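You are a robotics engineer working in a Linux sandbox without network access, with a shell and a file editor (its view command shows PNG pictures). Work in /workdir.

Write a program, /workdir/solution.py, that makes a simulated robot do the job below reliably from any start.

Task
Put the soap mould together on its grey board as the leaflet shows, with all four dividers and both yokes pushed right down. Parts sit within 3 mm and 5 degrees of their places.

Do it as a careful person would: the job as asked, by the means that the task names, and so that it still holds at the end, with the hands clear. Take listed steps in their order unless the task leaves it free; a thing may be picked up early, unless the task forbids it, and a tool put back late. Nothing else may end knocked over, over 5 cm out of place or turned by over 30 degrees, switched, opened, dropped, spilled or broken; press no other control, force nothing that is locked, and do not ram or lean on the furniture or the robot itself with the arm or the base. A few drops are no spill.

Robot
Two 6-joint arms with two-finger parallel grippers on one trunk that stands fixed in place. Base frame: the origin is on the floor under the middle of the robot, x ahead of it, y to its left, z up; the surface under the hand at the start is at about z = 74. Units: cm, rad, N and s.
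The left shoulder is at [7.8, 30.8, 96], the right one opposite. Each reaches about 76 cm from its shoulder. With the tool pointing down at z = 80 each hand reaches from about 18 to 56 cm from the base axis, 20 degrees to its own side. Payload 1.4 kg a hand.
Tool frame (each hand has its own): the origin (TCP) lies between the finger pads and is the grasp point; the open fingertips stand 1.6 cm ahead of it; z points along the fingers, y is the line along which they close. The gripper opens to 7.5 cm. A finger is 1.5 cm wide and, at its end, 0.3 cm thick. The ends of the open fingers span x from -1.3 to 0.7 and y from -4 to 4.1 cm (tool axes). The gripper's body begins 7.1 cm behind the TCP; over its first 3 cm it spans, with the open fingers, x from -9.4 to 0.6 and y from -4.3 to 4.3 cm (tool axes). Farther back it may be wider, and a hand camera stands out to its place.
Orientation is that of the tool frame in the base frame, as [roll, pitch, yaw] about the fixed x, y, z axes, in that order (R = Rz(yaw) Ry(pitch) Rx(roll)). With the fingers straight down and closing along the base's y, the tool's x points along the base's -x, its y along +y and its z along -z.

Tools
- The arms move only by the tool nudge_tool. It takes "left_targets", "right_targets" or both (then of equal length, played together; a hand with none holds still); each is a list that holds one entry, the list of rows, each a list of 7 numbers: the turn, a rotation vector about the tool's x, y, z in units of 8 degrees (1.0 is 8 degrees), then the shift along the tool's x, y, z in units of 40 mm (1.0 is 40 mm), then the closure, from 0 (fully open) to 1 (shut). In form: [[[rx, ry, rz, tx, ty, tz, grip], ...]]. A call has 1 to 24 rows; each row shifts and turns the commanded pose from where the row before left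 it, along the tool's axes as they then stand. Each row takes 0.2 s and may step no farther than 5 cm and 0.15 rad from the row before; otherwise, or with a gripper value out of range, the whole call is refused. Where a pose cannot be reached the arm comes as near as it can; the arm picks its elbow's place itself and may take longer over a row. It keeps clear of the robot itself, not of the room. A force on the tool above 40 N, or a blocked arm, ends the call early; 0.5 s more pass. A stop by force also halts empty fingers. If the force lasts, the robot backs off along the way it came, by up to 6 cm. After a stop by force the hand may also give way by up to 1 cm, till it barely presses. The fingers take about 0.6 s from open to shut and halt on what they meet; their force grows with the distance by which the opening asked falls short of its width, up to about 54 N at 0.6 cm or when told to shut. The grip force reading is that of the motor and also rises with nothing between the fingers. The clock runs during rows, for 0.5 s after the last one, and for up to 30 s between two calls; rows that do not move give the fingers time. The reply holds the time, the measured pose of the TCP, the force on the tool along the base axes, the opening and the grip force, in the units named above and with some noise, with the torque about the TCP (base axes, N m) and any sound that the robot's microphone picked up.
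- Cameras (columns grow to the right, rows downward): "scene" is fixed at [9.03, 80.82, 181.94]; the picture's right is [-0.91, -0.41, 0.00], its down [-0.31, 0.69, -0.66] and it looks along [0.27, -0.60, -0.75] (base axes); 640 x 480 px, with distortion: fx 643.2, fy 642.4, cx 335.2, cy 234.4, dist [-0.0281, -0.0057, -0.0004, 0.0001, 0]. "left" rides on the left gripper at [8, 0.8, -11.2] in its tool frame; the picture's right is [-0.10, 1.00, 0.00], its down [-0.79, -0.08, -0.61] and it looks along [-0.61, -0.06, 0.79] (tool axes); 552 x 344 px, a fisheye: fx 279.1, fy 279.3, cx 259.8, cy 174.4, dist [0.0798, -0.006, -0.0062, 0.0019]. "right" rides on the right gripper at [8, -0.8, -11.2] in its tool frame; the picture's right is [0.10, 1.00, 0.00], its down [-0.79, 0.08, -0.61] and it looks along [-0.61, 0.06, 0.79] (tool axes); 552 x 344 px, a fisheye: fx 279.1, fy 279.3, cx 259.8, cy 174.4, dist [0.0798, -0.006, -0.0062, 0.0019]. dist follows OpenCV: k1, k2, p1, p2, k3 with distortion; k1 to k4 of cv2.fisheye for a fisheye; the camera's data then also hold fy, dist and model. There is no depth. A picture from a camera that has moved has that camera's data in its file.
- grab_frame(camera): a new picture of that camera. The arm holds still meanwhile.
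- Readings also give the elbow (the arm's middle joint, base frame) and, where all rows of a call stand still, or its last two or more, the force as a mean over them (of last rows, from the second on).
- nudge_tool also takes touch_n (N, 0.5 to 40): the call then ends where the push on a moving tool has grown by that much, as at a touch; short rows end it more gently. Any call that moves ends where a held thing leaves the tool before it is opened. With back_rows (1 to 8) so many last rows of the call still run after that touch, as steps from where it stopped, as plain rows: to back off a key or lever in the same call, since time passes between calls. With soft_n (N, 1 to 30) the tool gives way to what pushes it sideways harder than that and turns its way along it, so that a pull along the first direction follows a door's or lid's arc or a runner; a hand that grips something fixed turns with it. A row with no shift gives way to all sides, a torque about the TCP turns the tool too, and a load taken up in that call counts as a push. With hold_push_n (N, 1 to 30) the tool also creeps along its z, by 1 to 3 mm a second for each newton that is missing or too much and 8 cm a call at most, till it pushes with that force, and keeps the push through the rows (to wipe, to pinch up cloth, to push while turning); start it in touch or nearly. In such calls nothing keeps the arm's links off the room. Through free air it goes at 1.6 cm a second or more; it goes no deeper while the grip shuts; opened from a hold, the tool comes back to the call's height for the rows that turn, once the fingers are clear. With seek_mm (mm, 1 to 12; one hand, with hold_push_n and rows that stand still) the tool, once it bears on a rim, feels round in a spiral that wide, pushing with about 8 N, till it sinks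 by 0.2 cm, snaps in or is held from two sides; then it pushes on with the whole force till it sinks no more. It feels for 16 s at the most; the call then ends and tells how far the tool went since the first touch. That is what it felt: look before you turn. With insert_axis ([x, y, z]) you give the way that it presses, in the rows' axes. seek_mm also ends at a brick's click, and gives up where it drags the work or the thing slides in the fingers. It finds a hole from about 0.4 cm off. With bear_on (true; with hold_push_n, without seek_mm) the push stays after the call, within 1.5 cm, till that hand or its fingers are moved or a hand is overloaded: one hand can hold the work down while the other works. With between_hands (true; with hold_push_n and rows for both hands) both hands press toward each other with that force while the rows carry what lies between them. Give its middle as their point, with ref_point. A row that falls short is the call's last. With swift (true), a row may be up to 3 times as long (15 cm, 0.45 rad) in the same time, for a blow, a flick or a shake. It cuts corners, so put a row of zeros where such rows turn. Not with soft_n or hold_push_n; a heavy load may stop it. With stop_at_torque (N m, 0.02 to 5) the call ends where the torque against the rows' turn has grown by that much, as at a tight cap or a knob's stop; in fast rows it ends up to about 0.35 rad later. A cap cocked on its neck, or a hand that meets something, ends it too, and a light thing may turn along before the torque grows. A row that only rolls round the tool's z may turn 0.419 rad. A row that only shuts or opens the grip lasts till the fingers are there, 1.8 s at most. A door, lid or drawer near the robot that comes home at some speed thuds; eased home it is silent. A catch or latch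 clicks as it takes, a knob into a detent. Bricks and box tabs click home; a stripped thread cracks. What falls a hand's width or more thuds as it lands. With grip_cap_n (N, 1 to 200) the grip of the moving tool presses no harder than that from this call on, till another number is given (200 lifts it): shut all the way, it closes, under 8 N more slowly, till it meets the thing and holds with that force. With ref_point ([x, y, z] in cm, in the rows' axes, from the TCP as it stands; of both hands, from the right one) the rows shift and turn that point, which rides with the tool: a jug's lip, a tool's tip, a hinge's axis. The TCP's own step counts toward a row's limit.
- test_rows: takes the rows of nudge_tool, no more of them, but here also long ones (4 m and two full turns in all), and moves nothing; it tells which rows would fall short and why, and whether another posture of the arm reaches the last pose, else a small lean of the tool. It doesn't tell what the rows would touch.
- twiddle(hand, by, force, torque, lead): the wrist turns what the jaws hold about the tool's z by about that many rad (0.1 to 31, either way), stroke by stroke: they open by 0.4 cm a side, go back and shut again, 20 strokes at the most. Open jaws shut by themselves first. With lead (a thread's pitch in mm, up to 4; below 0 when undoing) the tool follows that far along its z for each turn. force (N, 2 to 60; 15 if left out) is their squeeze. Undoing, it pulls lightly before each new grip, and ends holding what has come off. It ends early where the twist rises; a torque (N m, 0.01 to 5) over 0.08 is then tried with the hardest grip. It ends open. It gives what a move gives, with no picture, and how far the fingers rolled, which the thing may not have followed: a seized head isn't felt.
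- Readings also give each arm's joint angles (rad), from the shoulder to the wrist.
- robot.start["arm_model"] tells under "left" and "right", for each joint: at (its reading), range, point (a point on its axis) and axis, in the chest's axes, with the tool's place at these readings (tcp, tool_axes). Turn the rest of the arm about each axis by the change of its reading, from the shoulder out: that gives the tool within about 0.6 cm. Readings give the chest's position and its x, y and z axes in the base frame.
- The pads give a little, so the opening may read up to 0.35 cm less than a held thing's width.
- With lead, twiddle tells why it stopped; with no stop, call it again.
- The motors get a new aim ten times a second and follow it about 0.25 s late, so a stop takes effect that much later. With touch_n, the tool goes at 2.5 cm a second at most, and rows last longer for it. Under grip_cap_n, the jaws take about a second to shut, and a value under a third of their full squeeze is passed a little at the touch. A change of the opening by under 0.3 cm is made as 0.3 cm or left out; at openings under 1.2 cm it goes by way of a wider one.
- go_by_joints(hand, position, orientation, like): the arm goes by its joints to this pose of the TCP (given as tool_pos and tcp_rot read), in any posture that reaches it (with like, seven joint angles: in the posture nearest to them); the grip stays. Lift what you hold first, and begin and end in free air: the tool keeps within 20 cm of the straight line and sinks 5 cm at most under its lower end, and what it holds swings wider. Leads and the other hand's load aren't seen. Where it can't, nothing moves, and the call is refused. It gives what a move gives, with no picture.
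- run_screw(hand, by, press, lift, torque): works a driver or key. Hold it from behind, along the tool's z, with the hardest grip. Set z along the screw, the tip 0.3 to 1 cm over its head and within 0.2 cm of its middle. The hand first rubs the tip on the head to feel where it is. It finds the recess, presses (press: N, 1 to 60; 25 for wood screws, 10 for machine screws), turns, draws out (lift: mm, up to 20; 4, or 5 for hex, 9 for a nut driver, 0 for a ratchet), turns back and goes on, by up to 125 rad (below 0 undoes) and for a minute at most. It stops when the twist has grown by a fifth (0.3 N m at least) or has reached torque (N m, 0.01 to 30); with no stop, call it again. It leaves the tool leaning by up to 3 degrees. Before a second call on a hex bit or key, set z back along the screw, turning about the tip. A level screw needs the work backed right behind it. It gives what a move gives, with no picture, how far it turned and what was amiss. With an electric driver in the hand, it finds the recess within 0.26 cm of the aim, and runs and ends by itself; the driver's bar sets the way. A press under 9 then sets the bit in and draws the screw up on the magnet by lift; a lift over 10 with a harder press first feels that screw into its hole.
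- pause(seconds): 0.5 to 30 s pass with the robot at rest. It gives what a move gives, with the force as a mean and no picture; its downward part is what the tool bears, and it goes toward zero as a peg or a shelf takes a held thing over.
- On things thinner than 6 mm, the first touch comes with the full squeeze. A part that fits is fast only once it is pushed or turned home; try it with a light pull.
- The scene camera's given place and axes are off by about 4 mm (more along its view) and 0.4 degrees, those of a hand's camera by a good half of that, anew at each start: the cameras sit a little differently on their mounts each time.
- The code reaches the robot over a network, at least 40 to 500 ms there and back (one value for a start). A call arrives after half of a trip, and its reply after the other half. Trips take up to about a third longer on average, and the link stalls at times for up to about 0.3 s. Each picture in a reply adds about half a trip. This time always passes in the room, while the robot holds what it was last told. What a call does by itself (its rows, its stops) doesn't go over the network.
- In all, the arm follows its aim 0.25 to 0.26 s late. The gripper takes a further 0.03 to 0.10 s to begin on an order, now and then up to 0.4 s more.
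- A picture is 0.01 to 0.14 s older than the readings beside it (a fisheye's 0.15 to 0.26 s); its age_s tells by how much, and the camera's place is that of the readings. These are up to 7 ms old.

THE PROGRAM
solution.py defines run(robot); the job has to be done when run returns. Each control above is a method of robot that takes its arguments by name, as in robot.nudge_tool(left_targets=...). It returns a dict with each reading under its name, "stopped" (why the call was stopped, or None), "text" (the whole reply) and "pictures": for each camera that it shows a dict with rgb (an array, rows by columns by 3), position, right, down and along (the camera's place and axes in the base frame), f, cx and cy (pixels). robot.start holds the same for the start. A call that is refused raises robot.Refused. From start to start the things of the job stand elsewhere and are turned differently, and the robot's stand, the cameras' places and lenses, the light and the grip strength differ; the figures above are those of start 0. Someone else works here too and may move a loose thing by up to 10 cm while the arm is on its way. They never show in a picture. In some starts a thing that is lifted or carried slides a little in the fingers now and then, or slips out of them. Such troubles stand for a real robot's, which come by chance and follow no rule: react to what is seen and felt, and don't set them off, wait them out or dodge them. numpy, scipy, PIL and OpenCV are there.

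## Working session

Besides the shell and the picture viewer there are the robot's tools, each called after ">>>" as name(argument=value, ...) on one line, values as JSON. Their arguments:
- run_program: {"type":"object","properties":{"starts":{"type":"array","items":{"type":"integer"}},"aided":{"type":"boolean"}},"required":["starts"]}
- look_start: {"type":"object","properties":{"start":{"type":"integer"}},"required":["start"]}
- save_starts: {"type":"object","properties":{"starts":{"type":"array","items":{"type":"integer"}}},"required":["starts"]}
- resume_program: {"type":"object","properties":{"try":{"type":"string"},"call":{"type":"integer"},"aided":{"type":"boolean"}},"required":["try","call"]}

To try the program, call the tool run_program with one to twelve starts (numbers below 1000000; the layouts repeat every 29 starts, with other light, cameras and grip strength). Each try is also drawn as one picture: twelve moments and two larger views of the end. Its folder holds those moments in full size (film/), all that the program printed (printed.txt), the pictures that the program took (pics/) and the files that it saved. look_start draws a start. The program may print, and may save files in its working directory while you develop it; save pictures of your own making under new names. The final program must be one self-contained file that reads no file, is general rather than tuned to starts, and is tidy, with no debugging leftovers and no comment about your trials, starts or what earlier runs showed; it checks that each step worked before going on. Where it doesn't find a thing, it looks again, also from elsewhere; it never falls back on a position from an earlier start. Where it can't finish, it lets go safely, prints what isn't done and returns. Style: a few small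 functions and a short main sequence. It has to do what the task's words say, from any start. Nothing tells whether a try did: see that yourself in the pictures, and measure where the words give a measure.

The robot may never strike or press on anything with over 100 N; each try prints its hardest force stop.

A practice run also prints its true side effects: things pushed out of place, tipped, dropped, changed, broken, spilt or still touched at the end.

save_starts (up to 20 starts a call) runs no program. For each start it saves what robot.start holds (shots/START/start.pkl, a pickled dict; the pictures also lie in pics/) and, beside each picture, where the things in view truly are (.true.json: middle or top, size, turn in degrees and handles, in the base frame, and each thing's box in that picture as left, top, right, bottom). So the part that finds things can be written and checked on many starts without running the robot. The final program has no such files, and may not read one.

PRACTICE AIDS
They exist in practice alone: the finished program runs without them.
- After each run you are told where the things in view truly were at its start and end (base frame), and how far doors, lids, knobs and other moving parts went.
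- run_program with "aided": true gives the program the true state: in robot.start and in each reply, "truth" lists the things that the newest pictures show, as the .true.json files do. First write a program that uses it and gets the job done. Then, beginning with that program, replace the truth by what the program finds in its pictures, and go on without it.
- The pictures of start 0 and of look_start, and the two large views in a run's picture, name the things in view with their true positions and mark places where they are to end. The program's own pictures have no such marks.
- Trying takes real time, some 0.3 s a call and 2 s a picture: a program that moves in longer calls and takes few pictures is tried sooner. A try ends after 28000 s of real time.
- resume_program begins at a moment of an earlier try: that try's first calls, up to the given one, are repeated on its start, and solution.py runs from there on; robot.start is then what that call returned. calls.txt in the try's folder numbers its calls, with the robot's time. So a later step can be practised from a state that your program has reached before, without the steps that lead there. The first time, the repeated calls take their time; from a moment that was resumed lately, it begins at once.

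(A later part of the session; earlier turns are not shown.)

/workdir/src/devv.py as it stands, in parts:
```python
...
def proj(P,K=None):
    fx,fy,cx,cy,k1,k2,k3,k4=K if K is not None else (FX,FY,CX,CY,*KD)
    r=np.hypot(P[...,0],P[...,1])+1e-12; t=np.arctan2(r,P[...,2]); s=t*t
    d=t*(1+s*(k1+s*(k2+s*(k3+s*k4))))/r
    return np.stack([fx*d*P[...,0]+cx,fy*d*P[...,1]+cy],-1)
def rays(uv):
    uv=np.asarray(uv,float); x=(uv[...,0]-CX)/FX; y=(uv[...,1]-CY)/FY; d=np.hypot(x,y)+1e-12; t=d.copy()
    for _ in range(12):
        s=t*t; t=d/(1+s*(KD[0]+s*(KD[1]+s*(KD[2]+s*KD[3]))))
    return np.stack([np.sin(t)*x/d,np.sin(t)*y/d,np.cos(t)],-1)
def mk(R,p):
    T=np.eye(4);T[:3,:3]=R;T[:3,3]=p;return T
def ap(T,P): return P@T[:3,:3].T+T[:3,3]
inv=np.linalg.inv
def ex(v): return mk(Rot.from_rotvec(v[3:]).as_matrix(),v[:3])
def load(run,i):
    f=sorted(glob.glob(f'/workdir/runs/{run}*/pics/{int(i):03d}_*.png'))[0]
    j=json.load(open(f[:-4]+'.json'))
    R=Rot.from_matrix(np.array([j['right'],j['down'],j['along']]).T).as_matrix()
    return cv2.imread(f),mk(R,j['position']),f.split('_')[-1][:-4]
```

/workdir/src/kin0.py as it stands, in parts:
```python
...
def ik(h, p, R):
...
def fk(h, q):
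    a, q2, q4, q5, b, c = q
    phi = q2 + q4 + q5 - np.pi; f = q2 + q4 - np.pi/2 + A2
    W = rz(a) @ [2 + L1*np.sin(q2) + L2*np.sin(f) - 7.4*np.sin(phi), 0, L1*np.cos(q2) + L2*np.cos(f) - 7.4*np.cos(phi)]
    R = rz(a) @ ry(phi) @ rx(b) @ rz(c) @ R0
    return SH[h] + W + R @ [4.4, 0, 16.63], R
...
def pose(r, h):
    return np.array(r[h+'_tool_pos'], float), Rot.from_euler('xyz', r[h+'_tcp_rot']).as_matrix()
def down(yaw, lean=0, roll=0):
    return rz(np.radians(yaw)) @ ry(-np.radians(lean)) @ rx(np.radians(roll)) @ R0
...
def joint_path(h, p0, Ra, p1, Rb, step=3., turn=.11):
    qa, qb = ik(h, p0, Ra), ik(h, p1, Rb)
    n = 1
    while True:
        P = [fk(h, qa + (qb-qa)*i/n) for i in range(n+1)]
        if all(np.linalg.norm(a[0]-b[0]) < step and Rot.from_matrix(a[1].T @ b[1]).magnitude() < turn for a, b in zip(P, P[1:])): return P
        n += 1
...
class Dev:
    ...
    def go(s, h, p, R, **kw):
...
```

View /workdir/tmp/a.png

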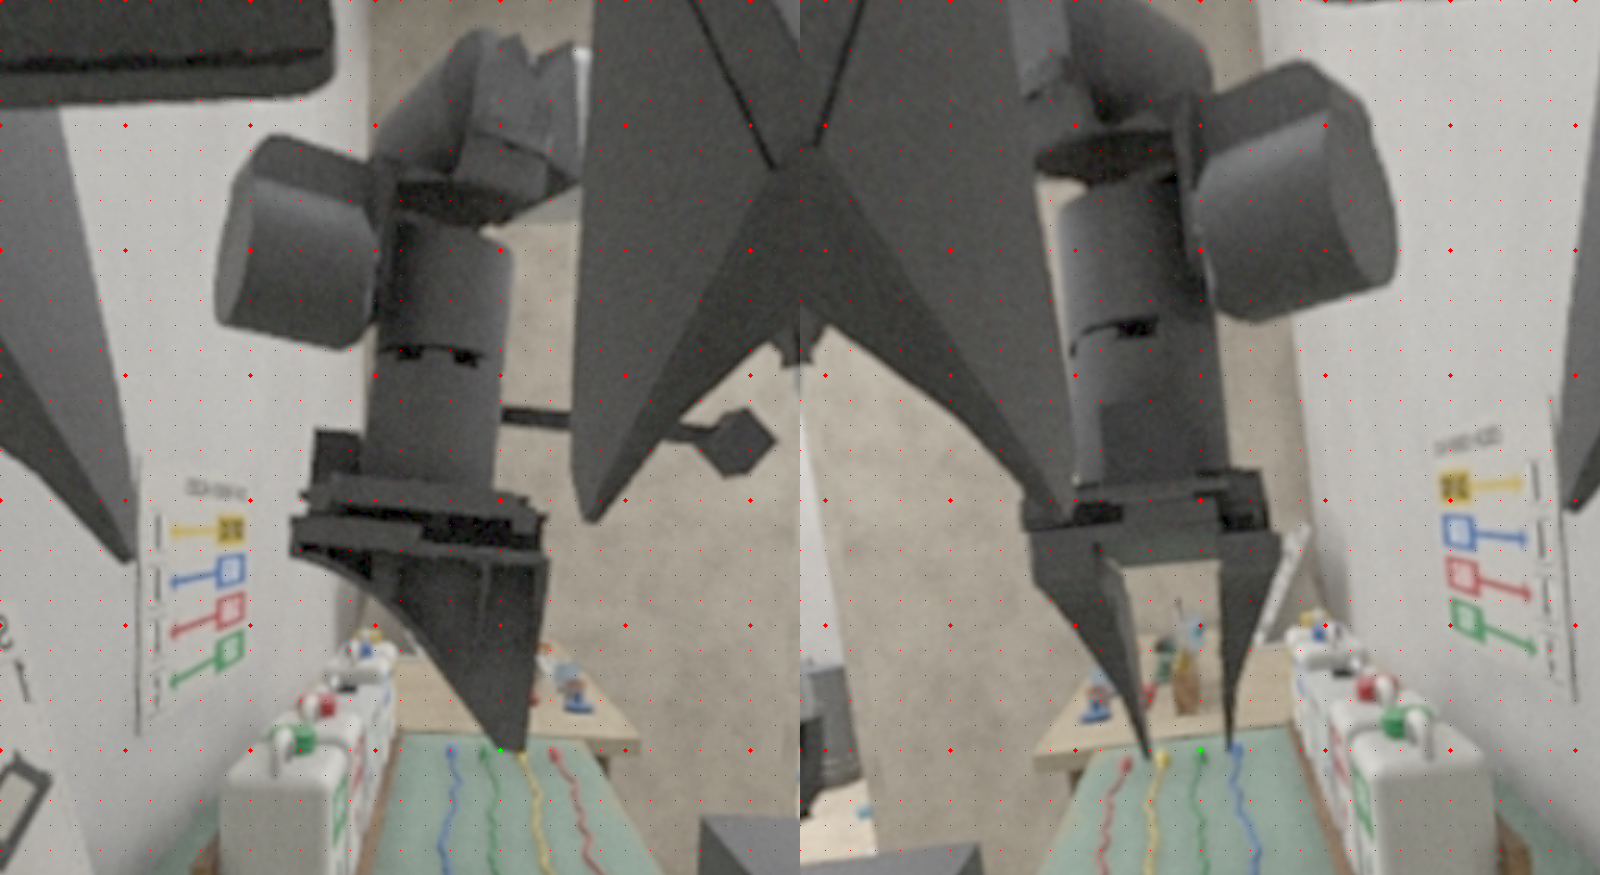

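```bash
cd /workdir; python3 - <<'E'
exec(open('/workdir/src/devv.py').read())
def mount(h):
    s=1 if h=='left' else -1
    al=np.array([-.6098,-.0606*s,.7902]); ri=np.array([-.0988*s,.9951,0]); dn=np.cross(al,ri)
    return mk(Rot.from_matrix(np.array([ri,dn,al]).T).as_matrix(),[7.98,.72*s,-11.14])
d=pickle.load(open('shots/3/start.pkl','rb'))
for h in('left','right'):
    acc=[]
    for s in range(29):
        d=pickle.load(open(f'shots/{s}/start.pkl','rb'));p=d['pictures'][h]
        R=Rot.from_euler('xyz',d[h+'_tcp_rot']).as_matrix()
        acc.append(np.r_[R.T@(p['position']-d[h+'_tool_pos']),R.T@p['right'],R.T@p['along']])
    print(h,np.mean(acc,0).round(4).tolist(),np.std(acc,0))
for h,ids in (('right',(7,12,16,21,25)),('left',(5,9,14,18,23))):
  M=mount(h)
  for i,w in zip(ids,(7.5,5.25,3.75,2.625,1.5)):
    im=load('007',i)[0][...,1].astype(float)
    rows=[]
    for sg in(-1,1):
        o=[]
        for z in (1.4,1,0,-1,-2,-3,-4,-4.5,-5,-5.5):
            ys=np.arange(4,-.2,-.01); uv=proj(ap(inv(M),np.stack([ys*0+.6,sg*(w/2+ys),ys*0+z],-1))).astype(np.float32)
            v=cv2.remap(im.astype(np.float32),uv[None,:,0],uv[None,:,1],cv2.INTER_LINEAR)[0]
            k=np.argmax(v<(v[0]+45)/2); o.append(ys[k])
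        tip=None
        n=[]
        for z in (1.4,1,0,-1,-2,-3,-4):
            xs=np.arange(-9,1,.01); uv=proj(ap(inv(M),np.stack([xs,xs*0+sg*w/2,xs*0+z],-1))).astype(np.float32)
            v=cv2.remap(im.astype(np.float32),uv[None,:,0],uv[None,:,1],cv2.INTER_LINEAR)[0]
            k=np.argmax(v<(v[0]+55)/2); n.append(xs[k])
        if i in(7,16,25,5,14,23): print(h,w,sg,np.round(o,2),np.round(n,2))
E
```

```text
left [7.9427, 0.772, -11.0816, -0.0979, 0.9952, -0.0002, -0.6094, -0.0598, 0.7906] [0.055 0.06  0.021 0.001 0.    0.001 0.001 0.001 0.001]
right [7.9595, -0.7609, -11.1273, 0.0974, 0.9952, -0.0, -0.6094, 0.0597, 0.7906] [0.058 0.063 0.018 0.001 0.    0.001 0.001 0.001 0.001]
right 7.5 -1 [0.48 0.55 0.72 0.94 1.33 1.75 2.18 2.38 2.49 2.51] [-0.1  -0.53 -9.   -9.   -9.   -9.   -9.  ]
right 7.5 1 [0.51 0.59 0.76 0.99 1.41 1.83 2.26 2.47 2.68 2.77] [-0.48 -0.83 -1.63 -2.32 -2.92 -9.   -8.92]
right 3.75 -1 [0.45 0.52 0.69 0.89 1.3  1.72 2.13 2.34 2.48 2.52] [-9.    0.34 -9.   -9.   -9.   -9.   -9.  ]
right 3.75 1 [0.46 0.54 0.72 0.95 1.37 1.79 2.2  2.42 2.63 2.72] [-0.34 -0.74 -9.   -9.   -9.   -9.   -9.  ]
right 1.5 -1 [0.45 0.5  0.64 0.84 1.24 1.65 2.07 2.27 2.43 2.48] [-9. -9. -9. -9. -9. -9. -9.]
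right 1.5 1 [0.39 0.48 0.65 0.87 1.28 1.71 2.13 2.34 2.55 2.66] [-0.74 -0.95 -9.   -9.   -9.   -9.   -9.  ]
left 7.5 -1 [0.43 0.5  0.68 0.87 1.28 1.7  2.1  2.32 2.53 2.64] [-0.32 -0.77 -1.64 -2.37 -3.01 -9.   -9.  ]
left 7.5 1 [0.38 0.45 0.64 0.84 1.24 1.67 2.09 2.3  2.43 2.45] [-0.57 -0.97 -9.   -9.   -9.   -9.   -8.7 ]
left 3.75 -1 [0.43 0.49 0.66 0.85 1.26 1.68 2.1  2.29 2.51 2.64] [-9.   -0.45 -9.   -9.   -9.   -9.   -9.  ]
left 3.75 1 [0.37 0.46 0.62 0.82 1.23 1.65 2.08 2.28 2.43 2.48] [-0.31 -0.39 -9.   -9.   -9.   -9.   -9.  ]
left 1.5 -1 [0.38 0.46 0.62 0.82 1.21 1.62 2.04 2.25 2.46 2.59] [-9.   -0.46 -9.   -9.   -9.   -9.   -9.  ]
left 1.5 1 [0.32 0.4  0.58 0.77 1.18 1.6  2.02 2.23 2.4  2.46] [-2.86 -2.53 -9.   -9.   -9.   -9.   -9.  ]
```

```bash
cd /workdir; cat > src/ba.py <<'E'
exec(open('/workdir/src/devv.py').read())
D0=dict(bL=15.1,bW=8.9,bT=.8,pL=9.,pW=6.,pT=1.2,rL=10.,r0=7.7,r1=8.9,rT=1.8,s0=14.1,s1=15.1,sv0=5.9,sv1=8.9,sT=1.8,
  g0=8.95,g1=10.55,gd=.6,n0=11.3,n1=13.1,nd=1.0, eg=.3,egd=.5, ls=.3,lp=4.55,ld=2.25, cs=.3,cd=2.25, y0=5.9,y1=7.7,yd=1.0,
  sL=14.,sW=.8,sH=5.5,eL=6.55,eW=.7,eH=5.5,lL=9.4,lW=.2,lH=4.5,cL=5.95,cW=.2,cH=4.5,yL=9.2,yW=.8,yH=3.,kL=3.,k0=-13.,k1=1.4,kH=1.8,kz=.6)
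def both(*bs): return [b for x0,x1,*r in bs for b in ([x0,x1,*r],[-x1,-x0,*r])]
def shapes(D):
    g=type('D',(),D)
    return dict(
    board=[[-g.bL,g.bL,-g.bW,g.bW,0,g.bT],[-g.rL,g.rL,g.r0,g.r1,g.bT,g.rT],[-g.rL,g.rL,-g.r1,-g.r0,g.bT,g.rT]]+both([g.s0,g.s1,g.sv0,g.sv1,g.bT,g.sT],[g.s0,g.s1,-g.sv1,-g.sv0,g.bT,g.sT]),
    plate=[[-g.pL,g.pL,-g.pW,g.pW,g.bT,g.pT]],
    side=[[-g.g0,g.g0,-g.sW,g.sW,0,g.sH],[-g.n0,g.n0,-g.sW,g.sW-g.gd,0,g.sH]]+both([g.g1,g.n0,-g.sW,g.sW,0,g.sH],[g.n0,g.sL,-g.sW,g.sW,0,g.sH-g.nd],[g.n1,g.sL,-g.sW,g.sW,0,g.sH]),
    end=[[-g.eL,g.eL,-g.eW,g.eW-g.egd,0,g.eH]]+both([g.eg,g.eL,-g.eW,g.eW,0,g.eH]),
    long=[[-g.lL,g.lL,-g.lW,g.lW,0,g.lH-g.ld]]+both([g.ls,g.lp-g.ls,-g.lW,g.lW,0,g.lH],[g.lp+g.ls,g.lL,-g.lW,g.lW,0,g.lH]),
    cross=[[-g.cL,g.cL,-g.cW,g.cW,g.cd,g.cH]]+both([g.cs,g.cL,-g.cW,g.cW,0,g.cH]),
    yoke=[[-g.yL,g.yL,-g.yW,g.yW,g.yd,g.yH],[-g.y0,g.y0,-g.yW,g.yW,0,g.yH]]+both([g.y1,g.yL,-g.yW,g.yW,0,g.yH]),
    rack=[[-g.kL,g.kL,g.k0,g.k1,0,g.kH]])
MAT=dict(table=0,board=1,plate=2,long=2,side=3,end=3,yoke=4,rack=6,cross=5)
COL=np.array([[-.3,-.17,.75],[-.03,.05,.2],[0,-.03,1.25],[.28,-.65,.7],[.55,-.2,.1],[-1.,.5,.4],[.4,-.38,0]])
SIG=np.array([[.1,.09,.45],[.07,.07,.35],[.07,.08,.35],[.1,.2,.5],[.15,.12,.5],[.35,.2,.6],[.1,.12,.5]])
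def classes(im):
    f=cv2.GaussianBlur(im[...,::-1].astype(np.float32),(0,0),.6)+2
    f=np.log(f/np.median(f[305:335,200:330].reshape(-1,3),0))
    x=np.stack([f[...,0]-f[...,1],f[...,2]-f[...,1],f[...,1]],-1)
    p=np.exp(-.5*(((x[:,:,None]-COL)/SIG)**2).sum(-1))
    return (p/(p.sum(-1,keepdims=True)+1e-3)).astype(np.float32),x
def edge_points(B,step=.25):
    B=np.array(B,float).reshape(-1,3,2); G=[np.unique(B[:,a].round(6)) for a in range(3)]
    C=np.stack(np.meshgrid(*[(g[1:]+g[:-1])/2 for g in G],indexing='ij'),-1)
    full=np.pad(((C[...,None,:]>B[:,:,0])&(C[...,None,:]<B[:,:,1])).all(-1).any(-1),1).astype(int)
    P,A=[],[]
    for a in range(3):
        b,c=[k for k in range(3) if k!=a]; f=np.moveaxis(full,a,0)[1:-1]
        n=f[:,1:,1:]+f[:,:-1,1:]+f[:,1:,:-1]+f[:,:-1,:-1]
        for i,j,k in np.argwhere(n%2==1):
            m=max(1,int((G[a][i+1]-G[a][i])/step))
            p=np.zeros((m,3));p[:,a]=G[a][i]+(np.arange(m)+.5)/m*(G[a][i+1]-G[a][i]);p[:,b]=G[b][j];p[:,c]=G[c][k]
            P.append(p);A+=[a]*m
    return np.vstack(P),np.eye(3)[A]
def cast(C,d,bodies,S):
    best=np.full(len(d),1e3); who=np.full(len(d),-1); face=np.zeros(len(d),int)
    for i,(k,T) in enumerate(bodies):
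        B=np.array(S[k],float).reshape(-1,3,2); M=inv(T)@C; o=M[:3,3]; v=d@M[:3,:3].T; iv=1/np.where(abs(v)<1e-9,1e-9,v)
        a,b=(B[:,:,0].min(0)-o)*iv,(B[:,:,1].max(0)-o)*iv
        s=np.flatnonzero(np.minimum(a,b).max(1)<np.maximum(a,b).min(1))
        for box in B:
            a,b=(box[:,0]-o)*iv[s],(box[:,1]-o)*iv[s]; n=np.minimum(a,b); t=n.max(1)
            hit=(t<np.maximum(a,b).min(1))&(t>0)&(t<best[s]); j=s[hit]; ax=n[hit].argmax(1)
            best[j]=t[hit];who[j]=i;face[j]=ax+3*np.round(50*(o[ax]+t[hit]*v[j,ax])).astype(int)
    return best,who,face
def mount(h):
    s=1 if h=='left' else -1
    al=np.array([-.6094,-.0597*s,.7906]); ri=np.array([-.0976*s,.9952,0]); dn=np.cross(al,ri)
    return mk(Rot.from_matrix(np.array([ri,dn,al]).T).as_matrix(),[7.95,.77*s,-11.1])
FING=[(1.6,-.7,.38),(0,-1.8,.66),(-1,-2.5,.86),(-3,-4.,1.68),(-5,-6.2,2.55),(-6,-9.4,2.7),(-7.5,-9.4,2.7)]
def hand_mask(h,w,grow=6):
    m=np.zeros((344,552),np.uint8); M=inv(mount(h))
    def fill(P): cv2.fillConvexPoly(m,cv2.convexHull(proj(ap(M,np.array(P,float))).round().astype(np.int32)),1)
    for s in(-1,1):
        R=[[(x,s*(w/2+y),z) for x in(x0,.6) for y in(0,t)] for z,x0,t in FING]
        for a,b in zip(R,R[1:]): fill(a+b)
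    fill([(x,y,z) for x in(-9.4,.6) for y in np.linspace(-5,5,5) for z in(-5.7,-11)])
    return cv2.dilate(m,cv2.getStructuringElement(cv2.MORPH_ELLIPSE,(2*grow+1,)*2))>0
def samp(img,uv):
    uv=uv.astype(np.float32)
    if img.ndim==3 and img.shape[2]>4: return np.concatenate([samp(np.ascontiguousarray(img[...,:4]),uv),samp(np.ascontiguousarray(img[...,4:]),uv)],-1)
    return cv2.remap(img,uv[...,0],uv[...,1],cv2.INTER_LINEAR,borderMode=cv2.BORDER_REPLICATE)
def measure(V,C,bodies,S,EP,reach,gap=2.2):
    out=[]
    for i,(k,T) in enumerate(bodies):
        P,A=EP[k]; M=inv(C)@T; X=ap(M,P); uv=proj(X); t=proj(ap(M,P+.01*A))-uv; ln=np.linalg.norm(t,axis=1); t/=ln[:,None]+1e-9; n=t[:,::-1]*[1,-1]
        g=(uv[:,0]>4)&(uv[:,0]<547)&(uv[:,1]>4)&(uv[:,1]<339)&(X[:,2]>1)&(np.linalg.norm(X,axis=1)<48)
        g[g]=~V['mask'][uv[g,1].round().astype(int),uv[g,0].round().astype(int)]
        s=np.flatnonzero(g)
        if not len(s): continue
        dist=np.linalg.norm(X[s],axis=1); s=s[cast(C,X[s]/dist[:,None],bodies,S)[0]>dist-.03]
        if not len(s): continue
        _,who,face=cast(C,rays(uv[s,None]+n[s,None]*np.array([-gap,-.15,.15,gap])[:,None]).reshape(-1,3),bodies,S)
        lab=(who*100000+face).reshape(-1,4); who=who.reshape(-1,4); mats=np.array([MAT[b[0]] for b in bodies]+[0])[who]
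        if reach>3: g=(mats[:,0]==mats[:,1])&(mats[:,2]==mats[:,3])&(mats[:,1]!=mats[:,2])
        else: g=(lab[:,0]==lab[:,1])&(lab[:,2]==lab[:,3])&(lab[:,1]!=lab[:,2])
        s=s[g];mats=mats[g]
        if not len(s): continue
        ts=np.arange(-reach-2,reach+2.01,.25 if reach<=3 else .5); k2=int(round(2/(ts[1]-ts[0])))
        pos=uv[s,None]+n[s,None]*ts[:,None]
        pc=samp(V['cls'],pos); j=np.arange(len(s)); dp=pc[j,:,mats[:,1]]-pc[j,:,mats[:,2]]
        step=dp[:,:-2*k2]-dp[:,2*k2:]; tt=ts[k2:-k2]
        if reach>3:
            sc=step*np.exp(-.5*(tt/reach)**2)*(samp(V['mask'].astype(np.float32),pos)[:,k2:-k2]<.5); b=sc.argmax(1); off=tt[b]; g=sc[j,b]>.5; w=np.ones(len(s))
        else:
            F=sum(samp(V['rgb'],pos+e*t[s,None]) for e in(-1,0,1))/3
            gr=np.linalg.norm(F[:,k2+3:len(ts)-k2+3]-F[:,k2-3:-k2-3],axis=2)
            sc=gr*np.exp(-.5*(tt/reach)**2); b=sc.argmax(1); bb=np.clip(b,1,len(tt)-2)
            win=np.maximum(gr-.6*gr[j,b][:,None],0)*(abs(tt-tt[b][:,None])<1.6); off=(win*tt).sum(1)/(win.sum(1)+1e-9)
            g=(gr[j,b]>9)&(b==bb)&((mats[:,1]==mats[:,2])|(step[j,b]>.2)); w=np.minimum(1,gr[j,b]/30)
        s=s[g]
        out.append(dict(i=i,P=P[s],n=n[s],c=(n[s]*uv[s]).sum(1)+off[g],w=w[g]*np.minimum(1,ln[s]*25/3)**.5,uv=uv[s]+n[s]*off[g,None],mats=mats[g]))
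    return out
def gn(res,x,scale,its=4):
    for _ in range(its):
        r,w,pr=res(x); f=np.r_[r,pr]; J=np.zeros((len(f),len(x)))
        for k in range(len(x)):
            y=x.copy();y[k]+=1e-4; r2,_,p2=res(y); J[:,k]=(np.r_[r2,p2]-f)/1e-4
        W=np.r_[w**2/(1+(r/scale)**2)**2/max(scale,1)**2,np.ones(len(pr))]
        H=J.T@(J*W[:,None]); x=x-np.linalg.solve(H,J.T@(W*f))
    return x,H
def draw(V,C,bodies,S,EP,ms=None,sc=2):
    o=cv2.resize(np.clip(255*(V['rgb']/255.)**.7,0,255).astype(np.uint8),None,fx=sc,fy=sc,interpolation=cv2.INTER_CUBIC)
    for k,T in bodies:
        X=ap(inv(C)@T,EP[k][0]); d=np.linalg.norm(X,axis=1); X=X[(cast(C,X/d[:,None],bodies,S)[0]>d-.03)&(X[:,2]>0)]
        for u in (proj(X)+.5)*sc-.5: cv2.circle(o,tuple(u.round().astype(int)),0,(0,0,255),-1)
    for m in ms or []:
        for u in (m['uv']+.5)*sc-.5: cv2.circle(o,tuple(u.round().astype(int)),0,(0,255,0),-1)
    return o
def view(run,i,w=7.5):
    im,T,h=load(run,i); c,x=classes(im)
    return dict(id=i,h=h,rgb=im.astype(np.float32),cls=c,x=x,mask=hand_mask(h,w),read=T)
def planar(x,y,a,z=74): return mk(Rot.from_euler('z',a,degrees=True).as_matrix(),[x,y,z])
def align(V,C,bodies,S,EP,reaches=(30,20,12,6,3,2,2),base=None):
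    for reach in reaches:
        ms=measure(V,C,bodies,S,EP,reach)
        if not ms: continue
        P=np.vstack([ap(bodies[m['i']][1],m['P']) for m in ms]);n,c,w=[np.concatenate([m[k] for m in ms]) for k in 'ncw']
        piv=mk(np.eye(3),[0,0,13.7])
        def res(x):
            Cn=C@piv@ex(x)@inv(piv)
            return (proj(ap(inv(Cn),P))*n).sum(1)-c,w,x/np.array([.5,.5,.5,.05,.05,.05])
        x,H=gn(res,np.zeros(6),reach/2.5); C=C@piv@ex(x)@inv(piv)
    r=res(x)[0]
    return C,ms,np.median(abs(r)),len(r)
E
cat > tmp/t1.py <<'E'
exec(open('/workdir/src/ba.py').read())
S=shapes(D0);EP={k:edge_points(v) for k,v in S.items()}
Bd=planar(35.5,-1,90)
bodies=[('board',Bd),('plate',Bd),('side',planar(34.4,16.1,169+180)),('side',planar(31,25.3,179+180)),('end',planar(26.2,-33.8,87)),('end',planar(32.5,-34.5,77)),
 ('yoke',planar(31.4,35.6,-12)),('yoke',planar(21,-5.4,65)),('long',planar(42,-23.3,0,74.6)),('rack',planar(42,-23.3,0))]+[('cross',planar(42,y,0,74.6)) for y in(-27.1,-30.9,-34.7)]
o=[]
for i in (5,9,16,58,62,96):
    V=view('006',i); C,ms,e,n=align(V,V['read'],bodies,S,EP); print(i,e,n)
    o.append(draw(V,C,bodies,S,EP,None,1.5))
cv2.imwrite('/workdir/tmp/a.png',np.vstack([np.hstack(o[i:i+2]) for i in(0,2,4)]))
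E
time python3 tmp/t1.py
```

```text
5 0.3593039507664457 1445
9 0.3638696325391635 692
16 0.7085933581659276 482
58 0.39775563259735236 1055
62 0.22894272334466592 760
96 0.19407688104492138 797
real	0m3.274s
user	0m3.222s
sys	0m0.173s
```

View /workdir/tmp/a.png

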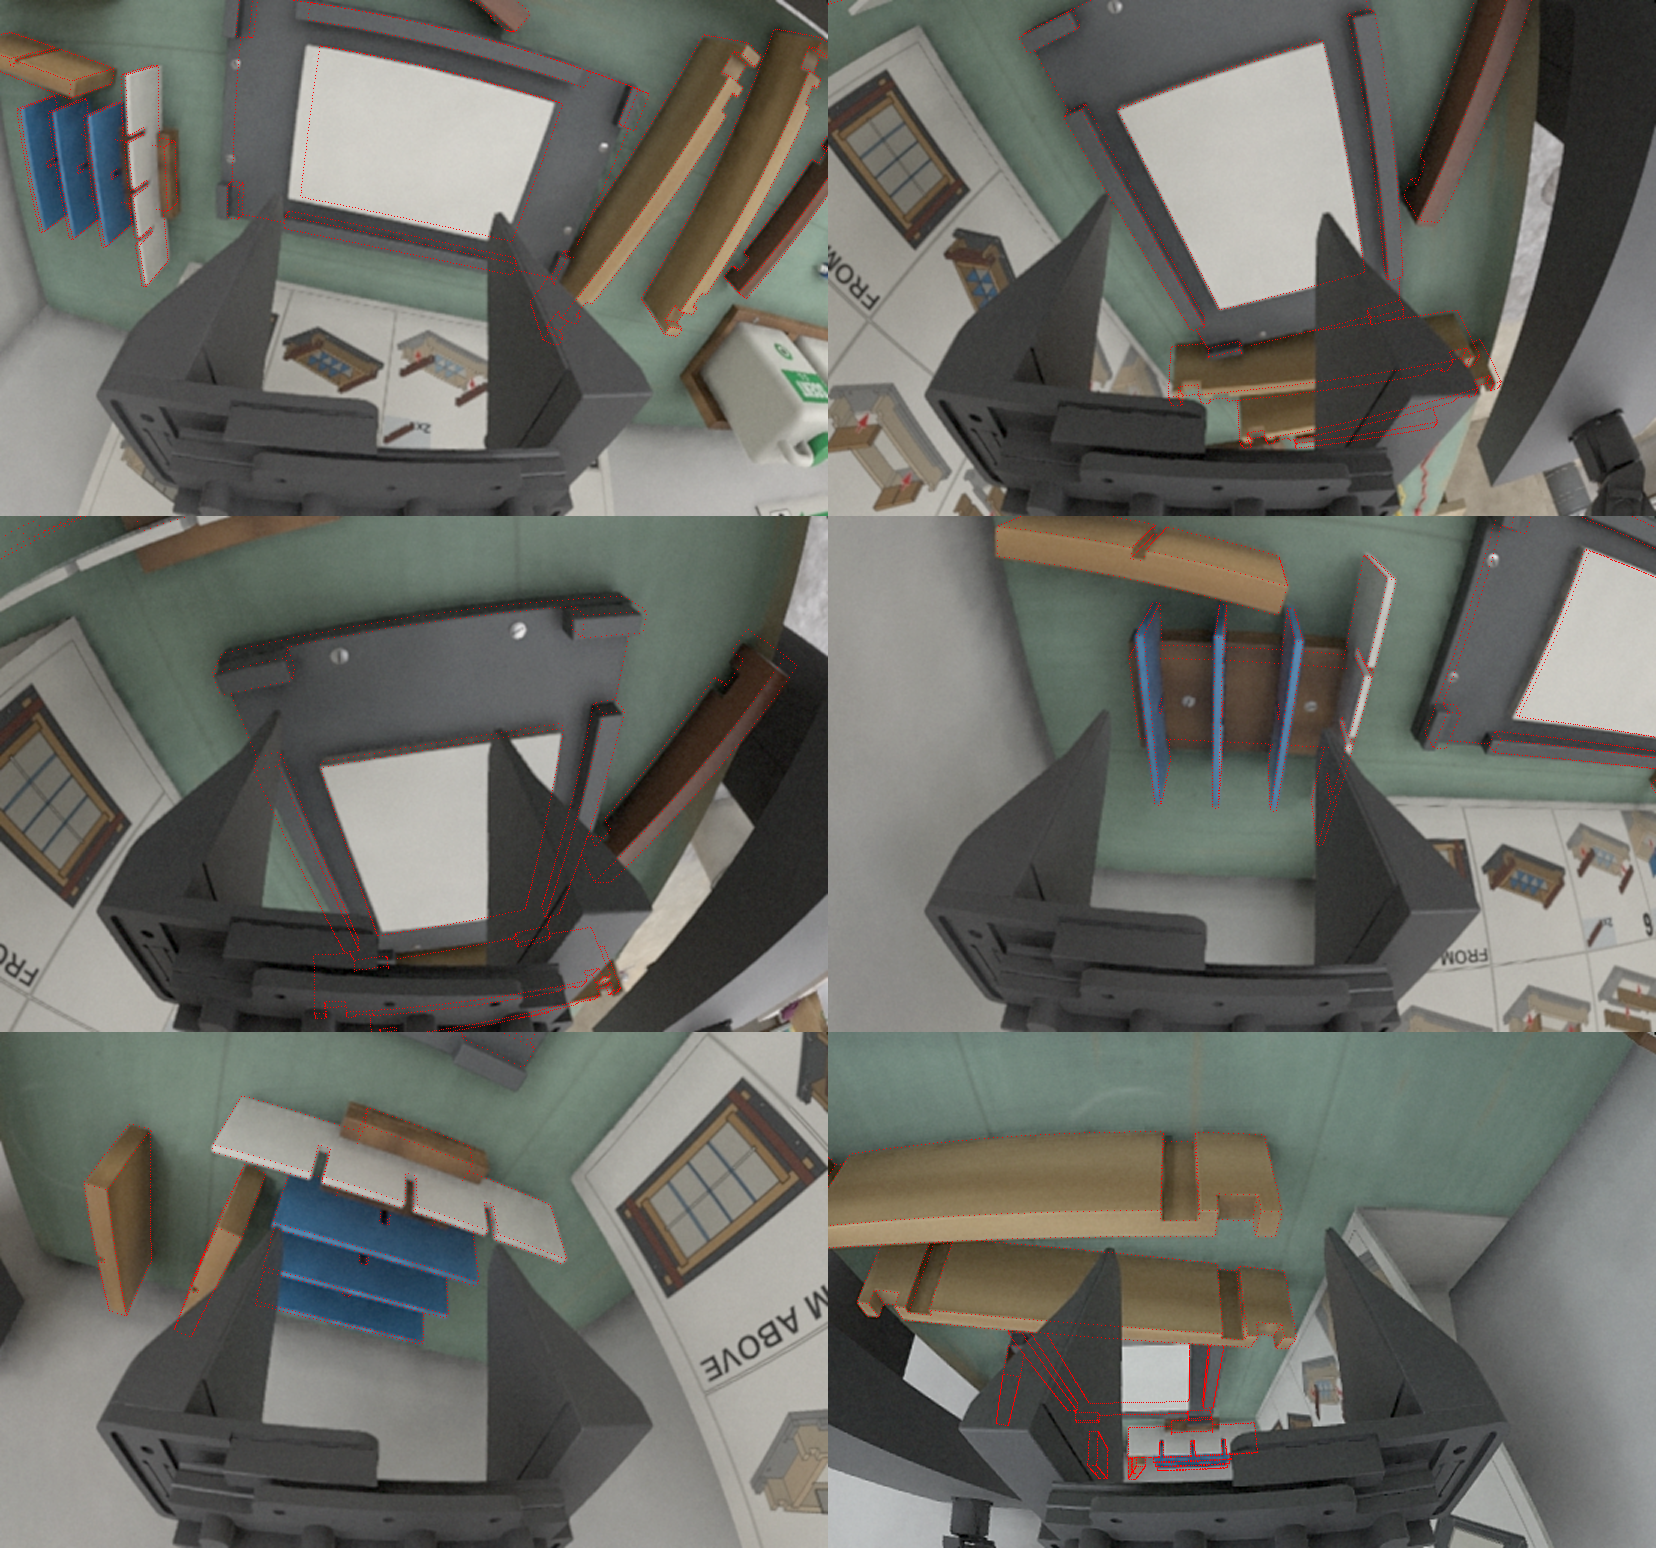

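```bash
cd /workdir; cat > tmp/t2.py <<'E'
exec(open('/workdir/src/ba.py').read())
import sys
D=dict(D0); D.update(k1=1.9,k0=-13.3,kH=2.0,bW=8.95,sv1=8.95,s1=15.1)
tie={'sv1':'bW','s1':'bL','r1':'bW','sT':'rT'}
free=[k for k in D if k not in tie and k not in('kz',)]
names=['board','side','side','end','end','yoke','yoke','long','rack','cross','cross','cross']
B0=np.array([[35.5,-1.7,90],[34.4,16.1,349],[31,25.3,359],[26.2,-33.8,87],[32.5,-34.5,77],[31.4,35.6,-12],[21,-5.4,65],[42,-23.3,0],[42,-23.3,0],[42,-27.1,0],[42,-30.9,0],[42,-34.7,0]],float)
def mkb(B):
    b=[(n,planar(*p,74.6 if n in('long','cross') else 74)) for n,p in zip(names,B)]
    return b+[('plate',b[0][1])]
def full(D):
    D=dict(D)
    for a,b in tie.items(): D[a]=D[b]
    return D
ids=[5,9,12,16,20,23,27,31,36,43,58,62,66,70,73,85,89,93,96,101,106]
Vs=[view('006',i) for i in ids]
B=B0.copy(); S=shapes(full(D));EP={k:edge_points(v) for k,v in S.items()}
Cs=[align(V,V['read'],mkb(B),S,EP,(30,20,12,6))[0] for V in Vs]
grid=lambda S:{k:[np.array(v,float).reshape(-1,3,2)[:,a].ravel() for a in range(3)] for k,v in S.items()}
piv=mk(np.eye(3),[0,0,13.7])
K=np.array([FX,FY,CX,CY,*KD]); bias=0.
for it,reach in enumerate((10,6,3,3,2,2,2)):
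    S=shapes(full(D));EP={k:edge_points(v) for k,v in S.items()}; bodies=mkb(B); G0=grid(S)
    M=[(v,m) for v,V in enumerate(Vs) for m in measure(V,Cs[v],bodies,S,EP,reach)]
    vi=np.concatenate([np.full(len(m['c']),v) for v,m in M]); bi=np.concatenate([np.full(len(m['c']),m['i']) for v,m in M])
    P,n,c,w,uv,mats=[np.concatenate([m[k] for v,m in M]) for k in ('P','n','c','w','uv','mats')]
    w=w*np.where(bi==8,.3,1)
    br=np.array([np.sign(np.diff(samp(Vs[v]['rgb'],np.stack([m['uv']-1.5*m['n'],m['uv']+1.5*m['n']],1)).sum(2),axis=1)[:,0]) if len(m['c']) else np.zeros(0) for v,m in M],object); br=np.concatenate(br)
    kinds=np.array([b[0] for b in bodies])[bi]
    dP=[]
    for f in free:
        G=grid(shapes(full({**D,f:D[f]+1e-3}))); d=np.zeros_like(P)
        for k in S:
            s=kinds==k
            for a in range(3):
                u,ix=np.unique(G0[k][a].round(6),return_index=True); d[s,a]=np.interp(P[s,a],u,(G[k][a]-G0[k][a])[ix]/1e-3)
        dP.append(d)
    dP=np.stack(dP,-1); nv=len(Vs); nf=len(free)
    dsig=np.array([.02 if f in('sL','sH','eL','eH','lL','lH','cL','cH','yL','yH') else .3 for f in free])*(1 if reach<4 else .05)
    def res(x):
        Cn=np.array([inv(C@piv@ex(v)@inv(piv)) for C,v in zip(Cs,x[:6*nv].reshape(-1,6))]); Bn=B+x[6*nv:6*nv+36].reshape(-1,3); dd=x[6*nv+36:-1]
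        T=(Cn[:,None]@np.array([b[1] for b in mkb(Bn)])[None])[vi,bi]; Q=P+dP@dd
        r=(proj(np.einsum('nij,nj->ni',T[:,:3,:3],Q)+T[:,:3,3])*n).sum(1)-c+br*(bias+x[-1])
        sb=np.array([[3,3,5]]+[[.03,.03,.3]]*11); 
        return r,w,np.r_[x[:6*nv]/np.tile([2,2,2,.1,.1,.1],nv),((Bn-B0)/sb).ravel(),(np.array([D[f]-D0[f] for f in free])*(dsig<.03)*(reach<4)+dd)/dsig,x[-1]]
    x,H=gn(res,np.zeros(6*nv+36+nf+1),reach/4,2)
    Cs=[C@piv@ex(v)@inv(piv) for C,v in zip(Cs,x[:6*nv].reshape(-1,6))]; B=B+x[6*nv:6*nv+36].reshape(-1,3)
    r=res(x)[0]
    for f,v in zip(free,x[6*nv+36:-1]): D[f]+=v
    bias+=x[-1]
    print(reach,len(r),np.median(abs(r)),bias)
sd=np.sqrt(np.diag(inv(H)))[6*nv+36:-1]
print(' '.join(f'{f}={D[f]:.3f}({s*1000:.0f})' for f,s in zip(free,sd))); print(B[0],abs(B-B0)[1:].max(0))
for v,(V,C) in enumerate(zip(Vs,Cs)):
    Mi=inv(mount(V['h'])); a,b=V['read']@Mi,C@Mi
    print(V['id'],V['h'],(vi==v).sum(),np.median(abs(r[vi==v])).round(2),a[:3,3].round(1),'dp',(b[:3,3]-a[:3,3]).round(2),'rot',np.degrees(Rot.from_matrix(b[:3,:3]@a[:3,:3].T).as_rotvec()).round(1),'tool',np.degrees(Rot.from_matrix(a[:3,:3].T@b[:3,:3]).as_rotvec()).round(1))
pickle.dump((D,B,Cs,[V['read'] for V in Vs],[V['h'] for V in Vs],ids),open('/workdir/tmp/ba.pkl','wb'))
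E
time python3 tmp/t2.py
```

```text
10 13881 0.6773043773467786 0.0717446028763144
6 13635 0.5055119828187494 0.02263128511148322
3 18291 0.6979538750933326 -0.09204778756898727
3 18744 0.3513371932749507 -0.08536193767758385
2 19415 0.20277407167529451 -0.09119849406064726
2 19548 0.1595213612496167 -0.10017261647320523
2 19533 0.15295243509681755 -0.10527335978734287
bL=15.157(10) bW=8.980(8) bT=1.410(12) pL=8.979(8) pW=5.981(6) pT=2.160(11) rL=9.956(14) r0=7.728(7) rT=2.541(12) s0=14.111(12) sv0=5.832(17) g0=8.974(14) g1=10.564(15) gd=0.604(12) n0=11.320(14) n1=13.096(16) nd=1.004(13) eg=0.288(20) egd=0.390(25) ls=0.275(11) lp=4.492(15) ld=2.284(37) cs=0.266(40) cd=2.281(70) y0=5.945(45) y1=7.740(40) yd=1.210(39) sL=13.989(12) sW=0.779(3) sH=5.487(9) eL=6.534(12) eW=0.668(4) eH=5.490(15) lL=9.377(13) lW=0.190(5) lH=4.485(11) cL=5.943(10) cW=0.192(4) cH=4.488(11) yL=9.193(14) yW=0.772(5) yH=2.977(10) kL=3.044(260) k0=-13.239(198) k1=1.474(54) kH=1.785(119)
[35.499 -2.006 90.032] [0.039 0.035 0.382]
5 right 1802 0.13 [32.3 -2.4 94.7] dp [ 0.95 -0.78 -0.25] rot [-4.1  0.5 -4.3] tool [3.7 1.2 4.6]
9 right 874 0.2 [35.9 -8.3 88.7] dp [ 0.14 -0.9  -0.27] rot [-3.6  2.1 -4.4] tool [-0.1  4.1  4.4]
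12 right 1343 0.14 [32.1 -1.9 86.3] dp [ 0.89 -1.12 -0.36] rot [-3.2  0.9 -4.6] tool [3.8 1.4 4.1]
16 right 722 0.21 [ 37.7 -14.2  81.5] dp [-0.14 -0.84 -0.18] rot [-3.3  2.6 -4.4] tool [-1.3  3.7  4.7]
20 right 1072 0.16 [ 35.6 -10.9  81.1] dp [ 0.54 -0.92 -0.27] rot [-2.7  1.9 -4.7] tool [3.1 2.3 4.3]
23 right 743 0.15 [ 44.1 -11.3  81.6] dp [-0.11 -0.84 -0.12] rot [-3.2  2.6 -4.5] tool [-1.2  3.7  4.7]
27 right 519 0.23 [ 32.  -11.4  80.8] dp [ 0.13 -1.17 -0.2 ] rot [-3.4  2.2 -4.6] tool [-0.8  3.7  4.9]
31 right 974 0.12 [31.9  5.  81.6] dp [ 1.04 -1.25 -0.43] rot [-3.4  0.7 -4.7] tool [3.8 1.8 4.1]
36 right 99 0.11 [ 49.2 -10.1  86.1] dp [ 0.42 -0.46 -0.74] rot [ 0.3  2.3 -3.8] tool [2.7 2.2 2.6]
43 right 70 0.12 [49.1 -0.6 85.6] dp [ 0.85 -1.12 -0.78] rot [-0.2  1.7 -3.7] tool [3.  1.7 2.2]
58 right 1184 0.15 [ 36.6 -30.8  87.4] dp [ 0.09  0.14 -0.15] rot [-0.9  3.1 -4.5] tool [1.7 3.1 4.3]
62 right 793 0.14 [ 39.9 -20.1  85.6] dp [ 0.58 -1.01 -0.1 ] rot [-2.   1.2 -4.4] tool [ 2.9 -1.5  3.8]
66 right 1252 0.14 [ 39.6 -33.   85.5] dp [-0.53  0.37 -0.  ] rot [-1.3  4.6 -4.3] tool [-2.5  2.8  5.2]
70 right 1158 0.16 [ 30.6 -34.1  84.3] dp [0.14 0.41 0.02] rot [-1.1  3.1 -4.2] tool [1.  3.1 4.2]
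73 right 499 0.15 [ 25.7 -35.2  84.4] dp [-0.41  0.07 -0.07] rot [-1.5  3.  -4.6] tool [-2.3  2.4  4.6]
85 left 1603 0.15 [28.5 23.3 94.1] dp [-0.14 -0.33  0.13] rot [-5.1 -0.7 -0.1] tool [ 5.  -0.7  0.5]
89 left 1122 0.16 [32.5 29.3 90.4] dp [-0.12 -0.56  0.2 ] rot [-4.8 -1.8 -0.8] tool [-0.8 -5.   1. ]
93 left 1115 0.14 [21.1 18.3 83.6] dp [-0.34 -0.48  0.19] rot [-4.8  1.2 -0.5] tool [4.8 1.2 0.5]
96 left 780 0.17 [41.9 27.3 83.3] dp [ 0.06 -0.21  0.41] rot [-4.7 -1.9 -1. ] tool [-0.7 -5.   1.2]
101 left 552 0.17 [41.2 22.7 83.4] dp [-0.16  0.04  0.29] rot [-5.2  0.  -0.5] tool [1.  5.2 0.3]
106 left 1257 0.2 [21.9 27.3 83.2] dp [-0.07 -0.81  0.2 ] rot [-4.8 -1.6 -1. ] tool [-0.4 -5.   1.1]
real	0m20.684s
user	0m22.044s
sys	0m0.411s
```

```bash
cd /workdir; cat > tmp/t3.py <<'E'
exec(open('/workdir/src/kin0.py').read()); exec(open('/workdir/src/ba.py').read())
D,B,Cs,Rs,hs,ids=pickle.load(open('/workdir/tmp/ba.pkl','rb'))
for h in('right','left'):
    I=[i for i in range(len(hs)) if hs[i]==h and ids[i] not in(36,43)]
    Mi=inv(mount(h)); Q=[ik(h,(Rs[i]@Mi)[:3,3],(Rs[i]@Mi)[:3,:3]) for i in I]
    for i,q in zip(I,Q):
        b=Cs[i]@Mi; q2=ik(h,b[:3,3],b[:3,:3]); print(ids[i],np.degrees(q).round(0),np.degrees(q2-q).round(2) if q2 is not None else None)
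    for mode in(0,1):
        def res(x):
            o=[]
            for i,q in zip(I,Q):
                p,R=fk(h,q+x[:6]); C=ex(x[12:18]*mode)@mk(R,p)@mount(h)@ex(x[6:12]); e=inv(C@Mi)@Cs[i]@Mi
                o+=[*e[:3,3],*np.degrees(Rot.from_matrix(e[:3,:3]).as_rotvec())/3]
            return np.r_[np.array(o)/.1,x[6:12]/[.25,.25,.25,.005,.005,.005],x[12:]/[1,1,1,.03,.03,.03]]
        s=least_squares(res,np.zeros(18)); r=s.fun[:-12].reshape(-1,6)*[.1,.1,.1,.3,.3,.3]
        print(h,mode,np.degrees(s.x[:6]),s.x[6:9],np.degrees(s.x[9:12]),s.x[12:15],np.degrees(s.x[15:]),'rms',r.std(0))
E
python3 tmp/t3.py
```

```text
5 [ 42.  37.  64.  82.   2. -32.] [-1.08  3.64 -5.07  4.48 -2.47 -3.48]
9 [37. 25. 94. 54.  5. 32.] [-0.74  2.95 -3.45  4.14 -1.92 -3.47]
12 [ 46.  29.  94.  49.  -5. -35.] [-1.52  2.51 -3.    3.75 -2.   -2.92]
16 [ 29.  28. 107.  40.   7.  51.] [-0.49  2.55 -3.25  4.14 -1.89 -3.8 ]
20 [ 32.  28. 109.  34.  -3. -21.] [-1.26  2.68 -3.49  4.06 -1.79 -3.25]
23 [28. 40. 87. 46.  7. 52.] [-0.42  2.73 -4.27  4.93 -1.97 -3.92]
27 [ 37.  23. 118.  33.   7.  43.] [-1.27  2.37 -2.72  3.84 -1.7  -3.21]
31 [ 52.  43.  83.  45.  -5. -32.] [-1.58  2.53 -3.45  4.34 -1.98 -2.85]
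58 [ -1.  13. 114.  44.  -0.   1.] [ 0.48  3.04 -3.36  3.47 -1.67 -4.82]
62 [ 16.  22. 106.  50. -14. -86.] [-1.05  2.38 -3.2   3.46 -1.65 -3.45]
66 [ -5.  22. 107.  50.  14.  71.] [ 1.16  2.48 -3.23  3.9  -1.68 -5.6 ]
70 [ -8.  14. 122.  45.   1.   9.] [ 0.95  2.91 -3.12  3.16 -1.34 -5.18]
73 [ -3.  -3. 140.  43.   0.  72.] [ 0.9   3.05 -2.08  2.03 -1.42 -5.55]
right 0 [-0.88   1.923 -1.998  3.236 -1.68  -3.575] [0.045 0.426 0.308] [ 0.046 -0.001 -0.024] [0. 0. 0.] [0. 0. 0.] rms [0.307 0.42  0.15  0.308 0.284 0.132]
right 1 [-2.136 -0.101  1.522  2.412 -1.437 -4.673] [0.053 0.17  0.236] [-0.029  0.077  0.037] [ 1.694 -0.666 -0.241] [-0.261 -0.736  2.345] rms [0.037 0.055 0.04  0.091 0.184 0.123]
85 [-14.   6. 108.  70.  -1.  13.] [ 1.98 -1.76  1.56 -1.48 -4.64 -2.36]
89 [ -5.   2. 119.  57.  -9. -75.] [ 1.77 -2.25  1.63 -1.06 -4.76 -2.4 ]
93 [-30.   1. 139.  41.  -1.  30.] [ 1.89 -1.27  1.21 -1.14 -4.75 -2.37]
96 [ -4.  25. 108.  43. -14. -75.] [ 1.89 -1.77  1.79 -1.45 -4.83 -2.6 ]
101 [-11.  26. 106.  48.  14.  91.] [ 2.5  -1.38  1.56 -1.67 -5.2  -3.03]
106 [-10. -17. 153.  39. -13. -69.] [ 1.98 -2.59  1.26 -0.28 -4.79 -2.58]
left 0 [ 2.107 -1.519  1.616 -1.457 -4.86  -2.656] [-0.083  0.167 -0.027] [0.022 0.059 0.077] [0. 0. 0.] [0. 0. 0.] rms [0.051 0.041 0.145 0.116 0.196 0.122]
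left 1 [ 1.503 -0.096 -0.172 -0.903 -5.124 -2.077] [-0.06   0.151  0.141] [0.109 0.074 0.082] [ 0.122  0.757 -0.255] [ 0.17  -0.452  0.047] rms [0.023 0.034 0.034 0.084 0.147 0.094]
```

```bash
cd /workdir; cat > src/ex3.py <<'E'
def run(robot):
    d = Dev(robot); h = 'right'; out = {}
    d.go('left', [30, 30, 100], down(0, 5))
    p, R = np.array([42, -3, 84.]), down(60, 10)
    d.go(h, p, R); q0 = ik(h, p, R)
    def play(qs, **kw):
        P = [d.cmd[h]] + [fk(h, q) for q in qs]
        r = robot.nudge_tool(**{h+'_targets': [rows(P, d.g[h])]}, **kw); d.cmd[h] = P[-1]
        m = pose(r, h)
        return np.r_[np.degrees(qs[-1]-q0), np.degrees(ik(h, *m)-q0), m[0]-p, r[h+'_ft_force'], r[h+'_torque'], r['t']]
    out['zero'] = [play([q0]) for i in range(8)]
    sg = np.array([1, -1, 1, -1, 1, 1])
    out['ramp'] = [play([q0+np.radians(s)*sg]) for s in np.r_[np.arange(1, 41)*.06, 2.4-np.arange(1, 51)*.06]]
    qu = ik(h, p+[0, 0, 2], R)
    out['rep'] = [play([qu, qu, qu, (qu+q0)/2, q0]) for i in range(8)]
    out['rep2'] = [play([q0+np.radians(2.5)*sg]*3+[q0]) for i in range(8)]
    A = np.radians([.8, 1.8, 1.4, 1.4, 1.5, 1.5])*sg
    rng = np.random.default_rng(0); out['dith'] = []
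    for i in range(8):
        qc = q0+np.radians(rng.normal(0, .5, 6))
        out['dith'].append(play([qc+A*(1-k/12)*(-1)**k for k in range(12) for _ in range(2)][:-1]+[qc]))
    out['dith2'] = []
    for i in range(8):
        qc = q0+np.radians(rng.normal(0, .5, 6))
        out['dith2'].append(play([qc+2*A*(1-k/16)*(-1)**k for k in range(16)]+[qc]))
    pickle.dump(out, open('log.pkl', 'wb'))
    d.g[h] = 1
    p, R = np.array([37, -3, 80.]), down(60, 10)
    d.go(h, p, R); q0 = ik(h, p, R)
    for z in np.r_[np.arange(79.5, 75.4, -.5)]:
        o = play([ik(h, [37, -3, z], R)]); print(z, o[12:15]+p, o[15:21], o[6:12]-o[:6])
    for y in np.r_[np.arange(-3, -5.6, -.5)]:
        o = play([ik(h, [37, y, 76.5], R)]); print(y, o[12:15]+p, o[15:21], o[6:12]-o[:6])
    d.go(h, p, R)
    for tn in (2, 5):
        P = joint_path(h, p, R, p-[0, 0, 5], R, step=.6)
        r = robot.nudge_tool(right_targets=[rows(P, 1)], touch_n=tn); print(r['stopped'], pose(r, h)[0], r[h+'_ft_force'], r['t'], r['text'][:300])
        r = robot.nudge_tool(right_targets=[[[0, 0, 0, 0, 0, 0, 1]]]); print(pose(r, h)[0], r[h+'_ft_force'])
        m = pose(r, h)
        r = robot.nudge_tool(right_targets=[rows(joint_path(h, *m, p, R), 1)]); print(pose(r, h)[0], np.degrees(ik(h, *pose(r, h))-q0))
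    r = robot.test_rows(right_targets=[[[0, 0, 0, 0, 0, -1, 1], [0, 0, 0, -9, 0, 0, 1]]]); print(r)
E
cat src/kin0.py src/ex3.py > solution.py
```

```text
(no output)
```

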